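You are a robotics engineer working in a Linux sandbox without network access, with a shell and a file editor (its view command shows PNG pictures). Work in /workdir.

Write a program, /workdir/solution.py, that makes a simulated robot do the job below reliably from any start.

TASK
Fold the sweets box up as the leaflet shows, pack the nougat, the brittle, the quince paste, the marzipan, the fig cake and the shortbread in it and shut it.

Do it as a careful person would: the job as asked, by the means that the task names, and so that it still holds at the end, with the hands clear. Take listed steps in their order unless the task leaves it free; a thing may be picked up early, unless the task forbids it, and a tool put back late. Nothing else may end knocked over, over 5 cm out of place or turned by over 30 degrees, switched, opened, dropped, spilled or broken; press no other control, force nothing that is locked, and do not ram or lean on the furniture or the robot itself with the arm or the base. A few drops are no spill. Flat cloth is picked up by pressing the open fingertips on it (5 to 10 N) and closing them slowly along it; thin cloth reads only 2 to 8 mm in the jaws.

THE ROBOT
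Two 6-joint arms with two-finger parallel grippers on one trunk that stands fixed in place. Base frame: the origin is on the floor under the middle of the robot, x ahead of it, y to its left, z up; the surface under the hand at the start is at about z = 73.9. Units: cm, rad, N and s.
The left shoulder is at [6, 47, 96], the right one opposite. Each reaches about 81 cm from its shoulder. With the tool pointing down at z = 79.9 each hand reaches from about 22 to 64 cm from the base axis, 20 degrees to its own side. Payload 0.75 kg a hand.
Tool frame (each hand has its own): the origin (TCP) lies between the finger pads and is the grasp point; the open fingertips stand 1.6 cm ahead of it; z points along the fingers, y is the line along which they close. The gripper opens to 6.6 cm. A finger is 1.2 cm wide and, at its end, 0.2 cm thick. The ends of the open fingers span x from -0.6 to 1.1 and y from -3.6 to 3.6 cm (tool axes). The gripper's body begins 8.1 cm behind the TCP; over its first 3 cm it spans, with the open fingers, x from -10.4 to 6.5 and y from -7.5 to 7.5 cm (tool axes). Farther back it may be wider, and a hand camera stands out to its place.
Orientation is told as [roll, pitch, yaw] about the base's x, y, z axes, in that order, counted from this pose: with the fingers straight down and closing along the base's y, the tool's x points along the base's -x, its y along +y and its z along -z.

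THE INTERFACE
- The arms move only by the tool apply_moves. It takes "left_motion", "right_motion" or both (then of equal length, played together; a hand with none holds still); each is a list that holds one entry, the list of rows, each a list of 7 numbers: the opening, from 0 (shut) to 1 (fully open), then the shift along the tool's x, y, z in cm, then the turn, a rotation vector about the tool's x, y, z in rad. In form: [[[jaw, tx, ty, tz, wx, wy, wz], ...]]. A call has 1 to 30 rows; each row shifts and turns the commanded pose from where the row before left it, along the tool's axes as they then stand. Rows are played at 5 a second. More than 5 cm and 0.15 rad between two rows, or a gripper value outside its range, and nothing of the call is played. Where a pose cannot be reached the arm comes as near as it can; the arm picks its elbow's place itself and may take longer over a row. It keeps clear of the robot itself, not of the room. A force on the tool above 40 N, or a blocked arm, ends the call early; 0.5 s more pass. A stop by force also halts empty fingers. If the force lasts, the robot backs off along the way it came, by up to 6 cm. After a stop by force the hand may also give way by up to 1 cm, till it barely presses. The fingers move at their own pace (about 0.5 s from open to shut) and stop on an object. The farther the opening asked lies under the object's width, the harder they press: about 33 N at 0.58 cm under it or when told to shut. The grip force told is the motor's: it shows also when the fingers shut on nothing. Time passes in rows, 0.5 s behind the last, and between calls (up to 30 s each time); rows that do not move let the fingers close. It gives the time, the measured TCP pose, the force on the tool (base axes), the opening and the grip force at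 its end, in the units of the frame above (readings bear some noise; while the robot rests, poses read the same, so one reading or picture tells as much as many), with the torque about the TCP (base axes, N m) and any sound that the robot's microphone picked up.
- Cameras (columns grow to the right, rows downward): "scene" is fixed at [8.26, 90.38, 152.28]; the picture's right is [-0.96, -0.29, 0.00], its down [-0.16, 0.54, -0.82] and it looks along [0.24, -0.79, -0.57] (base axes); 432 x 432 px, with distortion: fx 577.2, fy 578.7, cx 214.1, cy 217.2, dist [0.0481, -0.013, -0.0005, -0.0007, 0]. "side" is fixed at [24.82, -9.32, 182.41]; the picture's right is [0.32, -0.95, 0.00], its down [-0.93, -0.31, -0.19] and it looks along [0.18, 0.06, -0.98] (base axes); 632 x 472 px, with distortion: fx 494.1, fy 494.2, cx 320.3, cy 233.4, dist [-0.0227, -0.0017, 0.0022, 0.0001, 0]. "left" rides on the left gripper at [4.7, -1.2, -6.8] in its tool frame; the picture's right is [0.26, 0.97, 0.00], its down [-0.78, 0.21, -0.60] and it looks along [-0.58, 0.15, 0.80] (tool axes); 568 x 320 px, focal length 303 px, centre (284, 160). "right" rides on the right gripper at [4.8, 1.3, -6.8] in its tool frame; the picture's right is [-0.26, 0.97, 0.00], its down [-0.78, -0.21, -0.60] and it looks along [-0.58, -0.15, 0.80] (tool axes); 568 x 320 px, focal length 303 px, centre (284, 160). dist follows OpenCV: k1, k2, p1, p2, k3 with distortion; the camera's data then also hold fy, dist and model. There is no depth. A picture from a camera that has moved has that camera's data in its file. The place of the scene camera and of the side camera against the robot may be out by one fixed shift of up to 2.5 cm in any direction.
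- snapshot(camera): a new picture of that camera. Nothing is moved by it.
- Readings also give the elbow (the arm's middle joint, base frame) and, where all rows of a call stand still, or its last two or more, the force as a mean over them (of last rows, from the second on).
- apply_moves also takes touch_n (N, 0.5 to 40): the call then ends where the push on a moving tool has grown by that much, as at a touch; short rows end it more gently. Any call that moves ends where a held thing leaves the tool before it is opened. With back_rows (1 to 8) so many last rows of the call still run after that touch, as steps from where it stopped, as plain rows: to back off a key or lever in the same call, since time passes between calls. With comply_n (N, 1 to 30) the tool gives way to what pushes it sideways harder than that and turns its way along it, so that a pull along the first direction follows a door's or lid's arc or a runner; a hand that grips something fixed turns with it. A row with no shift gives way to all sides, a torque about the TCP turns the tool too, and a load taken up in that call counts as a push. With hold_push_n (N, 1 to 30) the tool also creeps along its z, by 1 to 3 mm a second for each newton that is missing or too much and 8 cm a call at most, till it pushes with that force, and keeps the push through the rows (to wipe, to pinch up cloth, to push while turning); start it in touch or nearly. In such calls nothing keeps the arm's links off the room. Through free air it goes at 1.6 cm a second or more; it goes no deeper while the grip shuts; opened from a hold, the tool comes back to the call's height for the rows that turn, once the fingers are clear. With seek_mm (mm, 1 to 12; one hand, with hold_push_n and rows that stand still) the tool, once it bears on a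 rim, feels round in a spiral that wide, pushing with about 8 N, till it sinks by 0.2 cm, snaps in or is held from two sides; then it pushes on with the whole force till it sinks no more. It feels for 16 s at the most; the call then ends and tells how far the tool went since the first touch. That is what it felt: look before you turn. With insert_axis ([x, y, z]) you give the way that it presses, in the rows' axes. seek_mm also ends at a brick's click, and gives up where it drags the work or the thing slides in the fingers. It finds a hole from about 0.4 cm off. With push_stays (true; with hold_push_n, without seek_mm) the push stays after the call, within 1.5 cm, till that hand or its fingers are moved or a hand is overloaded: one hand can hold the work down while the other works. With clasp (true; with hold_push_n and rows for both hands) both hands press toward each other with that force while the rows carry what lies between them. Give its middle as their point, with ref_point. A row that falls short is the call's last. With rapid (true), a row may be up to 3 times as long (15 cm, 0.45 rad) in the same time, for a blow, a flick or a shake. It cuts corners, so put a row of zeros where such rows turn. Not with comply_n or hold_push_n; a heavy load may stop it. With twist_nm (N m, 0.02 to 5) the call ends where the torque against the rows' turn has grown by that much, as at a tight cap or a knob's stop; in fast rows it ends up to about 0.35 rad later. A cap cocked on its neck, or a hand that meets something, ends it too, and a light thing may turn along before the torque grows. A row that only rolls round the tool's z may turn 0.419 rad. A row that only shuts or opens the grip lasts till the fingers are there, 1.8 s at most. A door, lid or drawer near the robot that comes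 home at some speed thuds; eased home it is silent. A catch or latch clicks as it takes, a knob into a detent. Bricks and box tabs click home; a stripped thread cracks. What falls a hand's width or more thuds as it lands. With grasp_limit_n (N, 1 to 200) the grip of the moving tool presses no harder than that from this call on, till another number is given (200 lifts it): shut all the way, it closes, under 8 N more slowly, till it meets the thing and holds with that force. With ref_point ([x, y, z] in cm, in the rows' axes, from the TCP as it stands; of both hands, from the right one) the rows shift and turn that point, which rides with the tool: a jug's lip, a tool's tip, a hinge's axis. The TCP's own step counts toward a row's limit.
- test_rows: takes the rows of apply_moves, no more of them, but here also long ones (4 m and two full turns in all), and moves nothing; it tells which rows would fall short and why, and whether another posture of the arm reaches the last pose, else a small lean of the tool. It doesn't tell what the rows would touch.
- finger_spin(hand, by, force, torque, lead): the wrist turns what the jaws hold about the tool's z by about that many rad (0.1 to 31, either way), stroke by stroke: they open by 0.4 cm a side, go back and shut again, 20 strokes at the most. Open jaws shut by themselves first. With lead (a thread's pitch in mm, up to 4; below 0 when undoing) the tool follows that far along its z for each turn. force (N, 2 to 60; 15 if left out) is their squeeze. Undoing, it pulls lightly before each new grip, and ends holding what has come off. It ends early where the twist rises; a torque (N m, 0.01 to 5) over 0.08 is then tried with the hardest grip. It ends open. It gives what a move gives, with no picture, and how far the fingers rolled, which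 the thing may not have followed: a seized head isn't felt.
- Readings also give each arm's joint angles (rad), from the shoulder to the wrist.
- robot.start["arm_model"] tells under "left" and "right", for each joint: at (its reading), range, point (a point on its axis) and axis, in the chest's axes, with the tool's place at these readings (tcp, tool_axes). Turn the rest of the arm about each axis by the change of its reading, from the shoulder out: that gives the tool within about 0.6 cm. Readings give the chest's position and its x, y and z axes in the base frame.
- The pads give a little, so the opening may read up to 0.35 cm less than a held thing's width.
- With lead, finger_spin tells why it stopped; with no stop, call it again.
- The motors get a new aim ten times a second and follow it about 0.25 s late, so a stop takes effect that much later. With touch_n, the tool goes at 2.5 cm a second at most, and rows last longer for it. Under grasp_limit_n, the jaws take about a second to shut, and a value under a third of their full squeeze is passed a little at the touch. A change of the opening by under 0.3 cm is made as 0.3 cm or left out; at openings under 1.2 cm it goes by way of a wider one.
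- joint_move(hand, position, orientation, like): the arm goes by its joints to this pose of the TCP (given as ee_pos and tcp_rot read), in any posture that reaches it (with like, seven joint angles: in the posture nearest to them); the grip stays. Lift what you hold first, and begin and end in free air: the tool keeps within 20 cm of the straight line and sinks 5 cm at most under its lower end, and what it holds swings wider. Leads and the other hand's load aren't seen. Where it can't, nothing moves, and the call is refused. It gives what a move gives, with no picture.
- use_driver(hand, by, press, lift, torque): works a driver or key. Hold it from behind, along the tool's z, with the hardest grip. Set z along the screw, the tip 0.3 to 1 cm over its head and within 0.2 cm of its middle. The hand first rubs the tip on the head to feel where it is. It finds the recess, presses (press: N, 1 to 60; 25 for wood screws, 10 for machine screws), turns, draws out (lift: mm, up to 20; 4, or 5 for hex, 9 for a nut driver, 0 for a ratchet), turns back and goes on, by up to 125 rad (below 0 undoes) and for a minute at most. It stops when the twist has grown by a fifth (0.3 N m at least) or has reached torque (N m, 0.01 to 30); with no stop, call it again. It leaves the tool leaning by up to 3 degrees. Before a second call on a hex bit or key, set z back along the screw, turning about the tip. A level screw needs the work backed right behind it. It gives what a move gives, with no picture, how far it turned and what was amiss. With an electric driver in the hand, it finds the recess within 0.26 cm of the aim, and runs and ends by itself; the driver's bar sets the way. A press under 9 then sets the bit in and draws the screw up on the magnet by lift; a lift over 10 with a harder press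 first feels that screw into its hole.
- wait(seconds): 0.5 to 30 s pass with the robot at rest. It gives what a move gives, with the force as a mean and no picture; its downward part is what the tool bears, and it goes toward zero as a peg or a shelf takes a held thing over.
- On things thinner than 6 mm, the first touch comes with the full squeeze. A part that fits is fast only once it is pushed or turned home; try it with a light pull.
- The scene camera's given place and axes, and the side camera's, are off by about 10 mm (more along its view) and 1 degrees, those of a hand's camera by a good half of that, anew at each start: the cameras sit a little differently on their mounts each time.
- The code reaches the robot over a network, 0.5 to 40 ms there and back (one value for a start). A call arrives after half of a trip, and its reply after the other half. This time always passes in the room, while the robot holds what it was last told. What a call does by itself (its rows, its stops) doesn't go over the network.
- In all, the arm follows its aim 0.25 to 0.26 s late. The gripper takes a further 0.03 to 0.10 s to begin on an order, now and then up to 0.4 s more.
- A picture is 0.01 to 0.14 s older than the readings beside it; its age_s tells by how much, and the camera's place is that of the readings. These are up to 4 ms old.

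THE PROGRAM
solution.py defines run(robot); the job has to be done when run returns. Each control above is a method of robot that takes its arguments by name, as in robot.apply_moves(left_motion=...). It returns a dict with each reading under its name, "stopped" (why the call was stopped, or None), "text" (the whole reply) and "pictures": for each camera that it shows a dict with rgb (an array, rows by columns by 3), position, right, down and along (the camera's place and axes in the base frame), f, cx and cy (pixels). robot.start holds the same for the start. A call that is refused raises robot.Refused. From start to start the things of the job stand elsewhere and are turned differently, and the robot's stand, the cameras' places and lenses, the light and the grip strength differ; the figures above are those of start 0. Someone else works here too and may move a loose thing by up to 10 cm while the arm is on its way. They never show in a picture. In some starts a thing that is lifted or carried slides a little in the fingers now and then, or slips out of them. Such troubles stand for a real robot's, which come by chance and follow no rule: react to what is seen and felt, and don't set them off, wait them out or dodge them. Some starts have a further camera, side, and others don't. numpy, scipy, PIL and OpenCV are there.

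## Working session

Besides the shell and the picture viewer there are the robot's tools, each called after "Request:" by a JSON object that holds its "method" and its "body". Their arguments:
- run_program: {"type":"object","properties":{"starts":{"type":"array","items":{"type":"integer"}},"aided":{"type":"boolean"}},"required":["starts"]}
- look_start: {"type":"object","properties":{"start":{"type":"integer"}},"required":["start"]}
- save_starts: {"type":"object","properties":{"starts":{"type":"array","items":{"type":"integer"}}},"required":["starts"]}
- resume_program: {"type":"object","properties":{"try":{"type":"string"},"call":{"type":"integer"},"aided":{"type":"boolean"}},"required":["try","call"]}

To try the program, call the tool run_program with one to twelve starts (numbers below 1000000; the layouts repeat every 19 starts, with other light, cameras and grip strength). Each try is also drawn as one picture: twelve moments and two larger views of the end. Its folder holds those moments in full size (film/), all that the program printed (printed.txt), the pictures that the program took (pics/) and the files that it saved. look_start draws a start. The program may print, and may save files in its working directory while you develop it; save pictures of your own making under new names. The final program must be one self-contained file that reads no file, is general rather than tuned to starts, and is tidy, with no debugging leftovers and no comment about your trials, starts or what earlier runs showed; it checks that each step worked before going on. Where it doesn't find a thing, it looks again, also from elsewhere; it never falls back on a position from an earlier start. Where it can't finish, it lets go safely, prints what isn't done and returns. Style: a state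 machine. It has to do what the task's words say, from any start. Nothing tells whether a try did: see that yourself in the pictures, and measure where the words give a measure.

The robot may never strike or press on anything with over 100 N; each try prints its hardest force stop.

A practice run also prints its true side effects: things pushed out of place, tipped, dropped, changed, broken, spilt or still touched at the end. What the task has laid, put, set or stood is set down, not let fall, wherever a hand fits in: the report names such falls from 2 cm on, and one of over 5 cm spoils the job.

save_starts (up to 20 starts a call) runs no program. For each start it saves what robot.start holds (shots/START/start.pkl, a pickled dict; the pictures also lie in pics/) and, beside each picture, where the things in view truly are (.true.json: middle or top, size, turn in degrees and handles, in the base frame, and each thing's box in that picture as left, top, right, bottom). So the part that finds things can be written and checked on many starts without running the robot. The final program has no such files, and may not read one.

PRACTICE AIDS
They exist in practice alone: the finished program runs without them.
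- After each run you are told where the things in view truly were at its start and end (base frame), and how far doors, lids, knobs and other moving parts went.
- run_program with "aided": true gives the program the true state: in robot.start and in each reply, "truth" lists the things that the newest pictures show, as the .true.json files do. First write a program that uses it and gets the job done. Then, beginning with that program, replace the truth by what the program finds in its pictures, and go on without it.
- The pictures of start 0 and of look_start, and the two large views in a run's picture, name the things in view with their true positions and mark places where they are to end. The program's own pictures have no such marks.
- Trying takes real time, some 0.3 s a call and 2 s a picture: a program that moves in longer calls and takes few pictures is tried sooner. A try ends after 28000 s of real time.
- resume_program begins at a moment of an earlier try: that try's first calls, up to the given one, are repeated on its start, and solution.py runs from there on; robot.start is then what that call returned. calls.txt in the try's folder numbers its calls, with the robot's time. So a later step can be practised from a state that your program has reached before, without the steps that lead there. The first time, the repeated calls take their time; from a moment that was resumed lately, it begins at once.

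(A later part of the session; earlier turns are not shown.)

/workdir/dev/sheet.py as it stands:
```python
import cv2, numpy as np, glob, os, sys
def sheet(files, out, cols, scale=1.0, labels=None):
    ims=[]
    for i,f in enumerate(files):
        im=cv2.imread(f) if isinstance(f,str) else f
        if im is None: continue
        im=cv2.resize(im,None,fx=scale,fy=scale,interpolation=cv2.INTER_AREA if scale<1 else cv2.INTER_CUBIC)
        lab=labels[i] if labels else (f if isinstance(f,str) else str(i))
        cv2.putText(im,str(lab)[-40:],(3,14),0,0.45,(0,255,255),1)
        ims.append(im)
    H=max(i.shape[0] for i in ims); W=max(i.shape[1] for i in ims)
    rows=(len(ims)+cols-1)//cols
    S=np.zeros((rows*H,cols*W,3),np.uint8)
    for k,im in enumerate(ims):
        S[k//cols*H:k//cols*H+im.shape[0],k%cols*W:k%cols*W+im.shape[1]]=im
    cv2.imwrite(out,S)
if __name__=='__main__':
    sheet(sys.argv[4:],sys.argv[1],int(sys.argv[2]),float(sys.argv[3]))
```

```bash
cd /workdir; ls; ls dev; wc -l dev/*.py
```

```text
dev
pics
runs
shots
solution.py
start0
view
__pycache__
armerr.py
armerr2.py
blankfit.py
camlib.py
core0.py
core1.py
fingerfit.py
job.py
job_old.py
last.sh
layouts.py
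m.py
mounts.pkl
servo.py
sheet.py
show.py
steps.py
stub.py
trueposes.pkl
   22 dev/armerr.py
   21 dev/armerr2.py
   88 dev/blankfit.py
   21 dev/camlib.py
   76 dev/core0.py
   76 dev/core1.py
   62 dev/fingerfit.py
   80 dev/job.py
  118 dev/job_old.py
   18 dev/layouts.py
  158 dev/m.py
   18 dev/servo.py
   18 dev/sheet.py
   12 dev/show.py
   46 dev/steps.py
   13 dev/stub.py
  847 total
```

```bash
cd /workdir; cat dev/m.py
```

```text
import numpy as np, pickle, builtins
from scipy.spatial.transform import Rotation as Rot
np.set_printoptions(precision=2,suppress=True,linewidth=200,legacy='1.25')
A=np.array; rad=np.radians; deg=np.degrees; norm=np.linalg.norm
R0=np.diag([-1.,1,-1]); UP=A([0,0,1.]); TZ=73.9; IDX=[0,1,3,4,5,6]
TIP=A([0.33,0,1.51]); BAND=rad([.05,.65,.35,.22,.22,.25]); STIFF=A([50,300,250,9,40,10.])
CAL={17:dict(right=[.44,.01,.09,-.68,-.43,1.92],left=[-1.11,1.33,-1.95,-.05,3.81,0]),14:dict(right=[.8,-.36,.89,-1.07,-1.79,-.52],left=[1.55,.72,-.93,-3.84,-.06,1.49])}
def dbg(*a):
    with open('dbg.txt','a') as f: print(*a,file=f)
def Rof(rpy): return Rot.from_euler('xyz',rpy).as_matrix()@R0
def rv(w):
    t=np.sqrt(w[0]**2+w[1]**2+w[2]**2)
    if t<1e-12: return np.eye(3)
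    x,y,z=w[0]/t,w[1]/t,w[2]/t; K=A([[0,-z,y],[z,0,-x],[-y,x,0]]); return np.eye(3)+np.sin(t)*K+(1-np.cos(t))*K@K
def lg(R): return Rot.from_matrix(R).as_rotvec()
def unit(v): v=A(v,float); return v/norm(v)
def frame(z,y):
    z=unit(z); y=A(y,float); y=unit(y-z*(y@z)); return np.column_stack([np.cross(y,z),y,z])
def Rz(a): return rv([0,0,a])
def lean(d,t,y): return frame(unit(d)*np.sin(rad(t))-UP*np.cos(rad(t)),y)
def cs(a): return np.cos(rad(a)),np.sin(rad(a))
class Unreach(Exception): pass
class Arm:
    def __init__(s,m,chest=(0,0,96)):
        s.q0=A(m['at'])[IDX]; s.pt=A(m['point'])[IDX]+chest; s.ax=A([unit(a) for a in A(m['axis'])[IDX]]); s.rng=A(m['range'])[IDX]
        s.p0=A(m['tcp'])+chest; U,_,V=np.linalg.svd(A(m['tool_axes']).T); s.R0=U@V
    def fk(s,q):
        R=np.eye(3); t=np.zeros(3); ax=[]; pt=[]
        for a,p,d in zip(s.ax,s.pt,q-s.q0):
            ax.append(R@a); pt.append(R@p+t); Q=rv(a*d); t=t+R@(p-Q@p); R=R@Q
        p=R@s.p0+t; ax=A(ax); pt=A(pt)
        return p,R@s.R0,np.vstack([np.cross(ax,p-pt).T,ax.T])
    def ik(s,p,R,q):
        q=A(q,float); W=A([1,1,1,20,20,20])
        for i in range(30):
            a,Q,J=s.fk(q); e=np.r_[p-a,lg(R@Q.T)]*W
            if norm(e)<2e-3: break
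            J=J*W[:,None]; d=np.linalg.solve(J.T@J+0.3*np.eye(6),J.T@e)
            q=np.clip(q+d*min(1,0.5/np.abs(d).max()),s.rng[:,0],s.rng[:,1])
        return q,norm(e)
class Hand:
    def __init__(s,bot,name,off):
        s.bot=bot; s.h=name; s.arm=Arm(bot.model[name]); s.off=rad(off); s.jaw=min(6.6,bot.last[name+'_opening']); s.anchor()
    def q(s):
        r=s.bot.last; return s.arm.ik(A(r[s.h+'_ee_pos']),Rof(r[s.h+'_tcp_rot']),A(r[s.h+'_joint angles'])[IDX])[0]
    def at(s,q): p,R,_=s.arm.fk(q+s.off); return p+R@TIP,R
    def pose(s): return s.at(s.q())
    def force(s): return A(s.bot.last[s.h+'_force'])
    def torque(s): return A(s.bot.last[s.h+'_torque'])
    def opening(s): return s.bot.last[s.h+'_opening']
    def anchor(s):
        s.qd=s.q(); s.qc=s.qd.copy(); s.lag=np.zeros(6); s.bias=getattr(s,'bias',np.zeros(6)); s.p,s.R=s.at(s.qd); s.f=np.zeros(3); s.m=np.zeros(3)
    def solve(s,p,R,q):
        q,e=s.arm.ik(p-R@TIP,R,q+s.off); return q-s.off,e
    def posture(s,p,R):
        a=s.arm; d=p-21.6*R[:,2]-a.pt[1]; q=a.q0.copy(); q[:]=np.arctan2(d[1],d[0]),.4,1.3,0,0,0
        for i in range(20):
            t,Q,J=a.fk(q); J=(J[:3]+np.cross(J[3:].T,-20*Q[:,2]).T)[:,:3]; e=p-R@TIP-20*R[:,2]-(t-20*Q[:,2])
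            dq=np.linalg.solve(J.T@J+4*np.eye(3),J.T@e); q[:3]=np.clip(q[:3]+np.clip(dq,-.4,.4),a.rng[:3,0],a.rng[:3,1])
        _,Q,J=a.fk(q); X,Y=J[3:,3],J[3:,4]; F=np.column_stack([X,Y,np.cross(X,Y)])
        q[3:]=Rot.from_matrix(F.T@R@Q.T@F).as_euler('XYX')*[1,1,np.sign(X@J[3:,5])]
        return s.solve(A(p,float),R,q-s.off)
    def margin(s,way):
        q=None; m=9
        for w in way:
            q,e=s.posture(w['p'],w['R']) if q is None else s.solve(w['p'],w['R'],q)
            if e>.05: return -e
            m=min(m,(q-s.arm.rng[:,0]).min(),(s.arm.rng[:,1]-q).min(),abs(q[4])*(1 if q[4]>0 else -1)-.1)
        return m
    def row(s,qc,big):
        a,Ra,_=s.arm.fk(s.qc); b,Rb,_=s.arm.fk(qc); s.qc=qc; d=Ra.T@(b-a); w=lg(Ra.T@Rb)
        n=int(max(1,np.ceil(norm(d)/4.9/big),np.ceil(norm(w)/0.149/big)))
        return [[float(x) for x in (np.clip(s.jaw/6.6,0,1),*(rv(-w*i/n)@d/n),*(w/n))] for i in range(n)]
    def plan(s,way,step=3,turn=0.14,big=1):
        rows=[]
        for w_ in way:
            p=A(w_.get('p',s.p),float); R=w_.get('R',s.R); f=A(w_.get('f',s.f),float); jaw=w_.get('jaw',s.jaw); w=lg(s.R.T@R); j0=s.jaw; m=A(w_.get('m',0*f if 'f' in w_ else s.m),float)
            n=int(max(w_.get('n',1),np.ceil(norm(p-s.p)/step-1e-6),np.ceil(norm(w)/turn-1e-6)))
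            for t in np.arange(1,n+1)/n:
                q,e=s.solve(s.p+t*(p-s.p),s.R@rv(w*t),s.qd)
                if e>0.1: raise Unreach(f'{s.h} {s.p+t*(p-s.p)} {e:.2f} {deg(q)}')
                s.lag=np.clip(s.lag+4*(q-s.qd),-BAND,BAND); s.qd=q; J=s.arm.fk(q)[2]; s.jaw=j0+t*(jaw-j0) if w_.get('ramp') else jaw
                F=s.f+t*(f-s.f); M=s.m+t*(m-s.m)+np.cross(s.R@rv(w*t)@TIP,F)/100
                rows+=s.row(q+s.lag+s.bias+(J[:3].T@F/100+J[3:].T@M)/STIFF,big)
            s.p,s.R,s.f,s.m=p,R,f,m
        return rows
    def path(s,way,step=3,turn=0.14,tag='',**k):
        rows=s.plan(way,step,turn,3 if k.get('rapid') else 1)
        for i in range(0,len(rows),30):
            s.bot.last=r=s.bot.r.apply_moves(**{s.h+'_motion':[rows[i:i+30]]},**k)
            if r['stopped']: break
        s.report(tag)
        if r['stopped']: s.anchor()
        return r
    def report(s,tag):
        p,R=s.pose(); r=s.bot.last
        dbg(f"{r['time_s']:5.1f} {s.h[0]} {tag}",p.round(1),'e',(p-s.p).round(1),deg(lg(R@s.R.T)).round(1),'F',s.force().round(0),round(r[('left','right')[s.h=='left']+'_force'][2]),'j',s.opening(),r[s.h+'_finger_force'],*[l for l in r['text'].split('\n') if not l.startswith(('left','right','chest','time_s')) and 'so far' not in l])
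    def tau(s):
        J=s.arm.fk(s.q())[2]; return J[:3].T@s.force()/100+J[3:].T@s.torque()
    def joints(s,qs,tag='',**k):
        s.bot.last=r=s.bot.r.apply_moves(**{s.h+'_motion':[sum((s.row(q,1) for q in qs),[])]},**k); s.report(tag)
        if r['stopped']: s.anchor()
        return r
    def go(s,tag='',**w): return s.path([w],tag=tag)
    def trim(s,n=2,tol=0.1):
        for i in range(n):
            p,R=s.pose()
            if norm(p-s.p)<tol and norm(lg(R@s.R.T))<0.007: break
            if norm(p-s.p)>2.5: raise Unreach(f'{s.h} fell short {p} {s.p}')
            e=s.qd-s.q(); s.lag=np.where(np.abs(e)>0.001,np.sign(e)*BAND,s.lag); s.bias=np.clip(s.bias+0.8*e,-.04,.04); s.path([{}],tag='trim')
    def jump(s,p,R,**_):
        q,e=s.posture(p,R)
        if e>.1: raise Unreach(f'jump {s.h} {p} {e:.2f} {deg(q)}')
        s.lag=np.clip(4*(q-s.qd),-BAND,BAND); s.qc=q+s.bias+s.lag; a,Q,_=s.arm.fk(s.qc)
        s.bot.last=s.bot.r.joint_move(hand=s.h,position=[float(x) for x in a],orientation=[float(x) for x in Rot.from_matrix(Q@R0).as_euler('xyz')],like=[float(x) for x in np.insert(s.qc,2,0)])
        s.qd=q; s.p,s.R,s.f,s.m=A(p,float),R,np.zeros(3),np.zeros(3); s.report('jump')
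        if s.bot.last['stopped']: raise Unreach('jump stopped')
    def rise(s,z=10,**k):
        s.path([dict(p=s.p+max(0,TZ+z-s.p[2])*UP,f=0*UP,**k)],grasp_limit_n=200)
    def hover(s,w,jaw,z=10):
        if s.p[2]<TZ+z-1 or abs(jaw-s.jaw)>.1: s.rise(z,jaw=jaw)
        s.jump(w['p']*[1,1,0]+(TZ+z)*UP,w['R'])
PIV={'right side':(-10.15,-.15),'left side':(10.15,-.15),'front wall':(0,10.15),'back wall':(0,-10.15)}
class Bot:
    def __init__(s,robot,start):
        s.r=robot; s.last=robot.start; s.log=[]; s.truth={}
        s.model=pickle.load(open(f'/workdir/shots/{start}/start.pkl','rb'))['arm_model']
        s.L=Hand(s,'left',CAL[start]['left']); s.R=Hand(s,'right',CAL[start]['right'])
    def snap(s,c,tag=''):
        r=s.r.snapshot(camera=c); T={t['name'].replace('sweets box ',''):t for t in r.get('truth',[])}; s.truth.update(T); s.seen=T
        s.log.append(dict(tag=tag,cam=c,pic=r['pictures'][c],read={k:v for k,v in s.last.items() if k not in('pictures','text')},truth=T))
        b=T.get('sweets box')
        if b:
            a=rad(b['yaw']-180); ax=[t['axis'] for n,t in T.items() if n in('front wall','wall top','inner wall')]
            if 'lid' in T and abs(T['lid']['now'])<3 and abs(T.get('back wall',{}).get('now',0))<3: d=A(b['centre'])-T['lid']['centre']; a=np.arctan2(-d[0],d[1])
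            s.B=Rz(a); s.c=A([*b['centre'][:2],TZ])
        dbg('     snap',len(s.log)-1,c,tag,s.state())
    def state(s):
        b=s.truth.get('sweets box',{}); return f"{b.get('centre')} {b.get('yaw')} {b.get('tilt')} "+' '.join(''.join(w[0] for w in n.split())+f"={t['now']:.0f}" for n,t in s.truth.items() if abs(t.get('now',0))>0.7)
    def ang(s,name,cam='right'):
        for c in (cam,'scene','left'):
            s.snap(c,name)
            if name in s.seen: break
        return s.truth.get(name,{}).get('now')
    def both(s,wl,wr,tag='',**k):
        L,R=[],[]
        for a,b in zip(wl,wr):
            L+=s.L.plan([a]); R+=s.R.plan([b])
            for rows,h in ((L,s.L),(R,s.R)): rows+=[[h.jaw/6.6]+[0.]*6]*(max(len(L),len(R))-len(rows))
        for i in range(0,len(L),30):
            s.last=r=s.r.apply_moves(left_motion=[L[i:i+30]],right_motion=[R[i:i+30]],**k)
            if r['stopped']: break
        for h in (s.L,s.R):
            h.report(tag)
            if r['stopped']: h.anchor()
        return r
    def W(s,u,v,z): return s.c+s.B@A([u,v,z])
    def save(s): pickle.dump(dict(snaps=s.log,model=s.model),open('log.pkl','wb'))
```

```bash
cd /workdir; cat dev/job.py; cat solution.py; cat dev/last.sh; cat dev/show.py
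```

```text
from m import *
def loc(b,p): return (b.B.T@(p-b.c)).round(1)
def yawof(B): return deg(np.arctan2(B[1,0],B[0,0]))
def park(h):
    h.rise(14); s=1 if h.h=='left' else -1; h.jump(A([33,s*(22 if s>0 else 48),TZ+18]),R0)
class Blade:
    def __init__(s,h,P,lam=50):
        s.h=h; s.P=unit(P); s.n=s.P*cs(lam)[0]+UP*cs(lam)[1]
        s.R=min((lean(s.P,lam,s.n*sg) for sg in (1,-1)),key=lambda R:R[0,0])
    def at(s,t,f=0*UP,**k):
        r=-3.47*s.n; return dict(p=A(t,float)-r,R=s.R,f=f,m=np.cross(r,f)/100,**k)
    def tip(s): p,R=s.h.pose(); return p-3.47*R[:,1]*np.sign(R[:,1]@s.n)
def drag(b,goal,at=(0,-5),P=12):
    h=b.R; at=A([*at,.3]); B=b.B; R=lean(B[:,0],0,B[:,1]); p=b.c+B@at; d=A([*(A(goal)-b.c[:2]),0])
    h.hover(dict(p=p,R=R),6.6); h.go(p=p+.7*UP); h.trim(1); h.path([dict(p=p,n=2),dict(f=-P*UP,n=2),dict(f=-P*UP+.33*P*unit(d)),dict(p=p+d),dict(n=2)],step=1.5)
    h.path([dict(f=-P*UP),dict(f=0*UP,n=2),dict(p=h.p+10*UP)]); b.snap('right'); print('drag',b.state())
def place(b,goal,yaw,P=12):
    L,R=b.L,b.R; K=Blade(L,Rz(rad(25))@[0,-1,0],40); y0=yawof(b.B); G=A([*goal,TZ]); pl,pr=A([0,12.6,.3]),A([0,-22,.3])
    pos=lambda t,q:b.c+t*(G-b.c)+Rz(rad(y0+t*(yaw-y0)))@q
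    RR=lean([1,0,0],0,[0,1,0]); L.hover(K.at(pos(0,pl)),6.6); R.hover(dict(p=pos(0,pr),R=RR),0)
    b.both([K.at(pos(0,pl)+UP)],[dict(p=pos(0,pr)+UP)]); L.trim(1); R.trim(1)
    n=int(max(norm(pos(1,q)-pos(0,q)) for q in (pl,pr))/1.5)+2
    def way(q,mk):
        fr=.42*P*unit(pos(1,q)-pos(0,q))
        return [mk(pos(0,q),0*UP,n=2),mk(pos(0,q),-P*UP,n=2)]+[mk(pos(t,q),fr-P*UP) for t in np.arange(n+1)/n]+[mk(pos(1,q),fr-P*UP,n=2),mk(pos(1,q),-P*UP),mk(pos(1,q),0*UP,n=2),mk(pos(1,q)+9*UP,0*UP)]
    b.both(way(pl,K.at),way(pr,lambda p,f,**k:dict(p=p,f=f,**k))); L.go(p=L.p+[0,10,2]); b.snap('scene'); b.snap('right'); print('place',b.state())
def pin(b,u,v,P=20,tilt=12):
    h=b.R; R=lean(b.B[:,1],tilt,b.B[:,0]); R=min((R,R@Rz(np.pi)),key=lambda R:abs(h.posture(b.W(u,v,.3),R)[0][5])); p=b.W(u,v,.3+.5*cs(tilt)[1])
    h.hover(dict(p=p,R=R),6.6); h.go(p=p+.7*UP); h.trim(1)
    if P: h.path([dict(p=p,n=2),dict(f=-P*UP,n=3)])
    return p
def edge_lift(b,K,U,v0,w,nm,N=22,top=30,lat=6,at=(0,0)):
    h=K.h; V=b.B[:,1]; out=[]; e=v0+w
    r=unit((b.W(U,e,0)-h.arm.pt[1])*[1,1,0]); t=np.cross(UP,r); side=lat*(-V@t)/(-V@r)*t
    h.hover(K.at(b.W(U,e+1,0)),6.6,z=8); pp=pin(b,*at,0); h.path([K.at(b.W(U,e+1,1.5))]); h.trim(1)
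    h.path([K.at(b.W(U,e+1,0),n=2),K.at(b.W(U,e+1,0),-1*UP,n=2)]); K.z=z=K.tip()[2]-TZ; out.append(loc(b,K.tip()))
    h.path([K.at(b.W(U,e-.4,z),-4*UP-2*V,n=4)]); b.R.path([dict(p=pp,n=2),dict(f=-20*UP,n=3)]); b.snap('left'); out.append((loc(b,K.tip()),h.force().round()))
    q=h.q(); J=h.arm.fk(q)[2]; F=N*r+side; tq=J[:3].T@F/100+J[3:].T@np.cross(K.tip()-h.pose()[0]+K.R@TIP,F)/100
    q1=q+h.bias+tq/STIFF+np.sign(tq)*BAND; S=np.eye(6)[1]; q0=h.qc; tt=lambda:(-h.tau()/tq*N)[[2,4]].round()
    h.joints([q0+(q1+.04*S-q0)*t for t in (.33,.66,1)]); out.append((loc(b,K.tip()),h.force().round(),tt()))
    for d0,d1 in ((.04,0),(0,-.025),(-.025,-.05),(-.05,-.07),(-.07,-.09)):
        h.joints([q1+d*S for d in np.linspace(d0,d1,4)[1:]]); t=loc(b,K.tip()); out.append((t,tt(),b.ang(nm,'left')))
        if t[2]-z>w*cs(top)[1]: break
    h.path([K.at(b.W(U,e+1.7,3),n=4)]); a=b.ang(nm,'left'); print(nm,*out,'->',a,b.c[:2]); return a
def lift_side(b,K,sd,top=70):
    h=b.L; V=b.B[:,1]; nm=('right','left')[sd>0]+' side'; U=sd*14.0; out=[]; c,B=b.c+K.z*UP,b.B; W=lambda *p:c+B@p
    r=unit((W(U,10,0)-h.arm.pt[1])*[1,1,0])
    h.path([K.at(W(U,16.8,1))]); h.trim(1); h.path([K.at(W(U,16.8,0),n=2),K.at(W(U,16.8,0),-2*UP,n=2)]); out.append(loc(b,K.tip()))
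    h.path([K.at(W(U,v,0),-d*UP+f*r) for v,f,d in ((14,1,2),(11,1,2),(10,3,2),(9,5,0))],step=1); out.append((loc(b,K.tip()),h.force().round(),b.ang(nm,'left')))
    for rng in ((10,40),(50,top)):
        h.path([K.at(W(sd*(10.15+3.9*cs(a)[0]+.5*cs(a)[1]),8.8,3.9*cs(a)[1]-.6*cs(a)[0]),3*r+min(7,.2*a)*(UP*cs(a)[0]-.5*sd*B[:,0]*cs(a)[1])) for a in np.arange(rng[0],rng[1]+1,10)]); out.append((loc(b,K.tip()),h.force().round(),b.ang(nm,'left')))
    h.path([K.at(W(sd*15.5,9,1.5),n=4),K.at(W(sd*15.5,18,5)),K.at(W(sd*14,20,10))]); a=b.ang(nm,'left'); print(nm,*out,'->',a,b.state()); return a
class Fold:
    def __init__(s,b,name,H,D,w,h=None,tau=0):
        s.b=b; s.h=h or b.R; s.name=name; s.H=b.W(*H,.15); s.D=b.B@A([*D,0]); s.w=w; s.tau=tau
        s.sg=1; s.sg=1 if abs(s.h.posture(**s.at(90,2))[0][5])<np.pi/2 else -1
    def at(s,a,r,side=0,**k):
        w=-s.D*cs(a)[0]+UP*cs(a)[1]; n=s.D*cs(a)[1]+UP*cs(a)[0]
        return dict(p=s.H+r*w+side*n,R=frame(-w,n*s.sg)@rv([0,rad(s.tau)*s.sg,0]),**k)
def roll(b,F,a0,top=147,hold=10,r=1.5):
    h=F.h; out=[]; side=min(0,3.3-.7-F.w*cs(a0)[0]); ff=lambda:round(b.last[h.h+'_finger_force'])
    h.hover(F.at(90,r,side),6.6); h.path([F.at(90,6,side)]); h.trim(); h.path([F.at(90,r,side)]); h.trim(1); out.append(b.ang(F.name))
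    h.path([F.at(90,r,0,jaw=0,n=5),dict(n=3)],grasp_limit_n=200); out.append((h.opening(),ff(),b.ang(F.name)))
    ax=np.cross(UP,F.D)
    for rng in ((96,120),(126,top)):
        rr=h.path([F.at(a,r,f=-2*UP,m=ax*.45) for a in np.linspace(*rng,5)]); out.append((h.opening(),ff(),b.ang(F.name),round(h.force()[2]),rr['stopped']))
    b.last=b.r.wait(seconds=hold); out.append(b.ang(F.name))
    h.path([F.at(a,r,f=0*UP) for a in np.linspace(top-7,90,8)])
    for i in range(2):
        if not h.path([F.at(90,r,jaw=4,n=3),F.at(90,10,jaw=4)])['stopped']: break
    a=b.ang(F.name); print('roll',F.name,*out,'->',a,b.state()); return a
def side(b,sd):
    nm=('right','left')[sd>0]; K=Blade(b.L,Rz(rad(30 if sd>0 else 0))@[0,-1,0])
    for N in (10,14,7):
        if edge_lift(b,K,sd*12.5,9.85,5.92,nm+' front ear',N,at=(sd*3,1))>5: break
    else: raise Unreach('ear')
    a=lift_side(b,K,sd); park(b.L); b.R.rise(12); b.snap('right')
    return a
def side_roll(b,sd,a):
    if a>15: roll(b,Fold(b,('right','left')[sd>0]+' side',(sd*10.15,-3),(-sd,0),4.9,tau=15 if sd>0 else 0),a)
import sys; sys.path.insert(0,'/workdir/dev')
from job import *
def run(robot):
    b=Bot(robot,17); b.snap('scene'); b.snap('right')
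    try:
        a=side(b,1)
        place(b,(44,-22),0); park(b.L); side_roll(b,1,a); side_roll(b,-1,side(b,-1))
    except Unreach as e: print('FAIL',e)
    finally: b.snap('scene'); b.save()
R=$(ls -dt /workdir/runs/* | head -1); cut -c1-190 $R/dbg.txt
import pickle,cv2,numpy as np,sys,glob,os
sys.path.insert(0,'/workdir/dev')
from sheet import sheet
# usage: show.py run|- cols scale idx[:x0,y0,x1,y1] ...
run=sys.argv[1]
run=max(glob.glob('/workdir/runs/*'),key=os.path.getmtime) if run=='-' else '/workdir/runs/'+run
L=pickle.load(open(run+'/log.pkl','rb'))['snaps']; ims=[];labs=[]
for a in sys.argv[4:]:
    k,*c=a.split(':'); s=L[int(k)]; im=s['pic']['rgb'][:,:,::-1]
    if c: x0,y0,x1,y1=map(int,c[0].split(',')); im=im[y0:y1,x0:x1]
    ims.append((255*(im/255.)**0.75).astype(np.uint8)); labs.append(f"{k} {s['cam']} {s['tag']}")
sheet(ims,'/workdir/view/a.png',int(sys.argv[2]),float(sys.argv[3]),labs)
```

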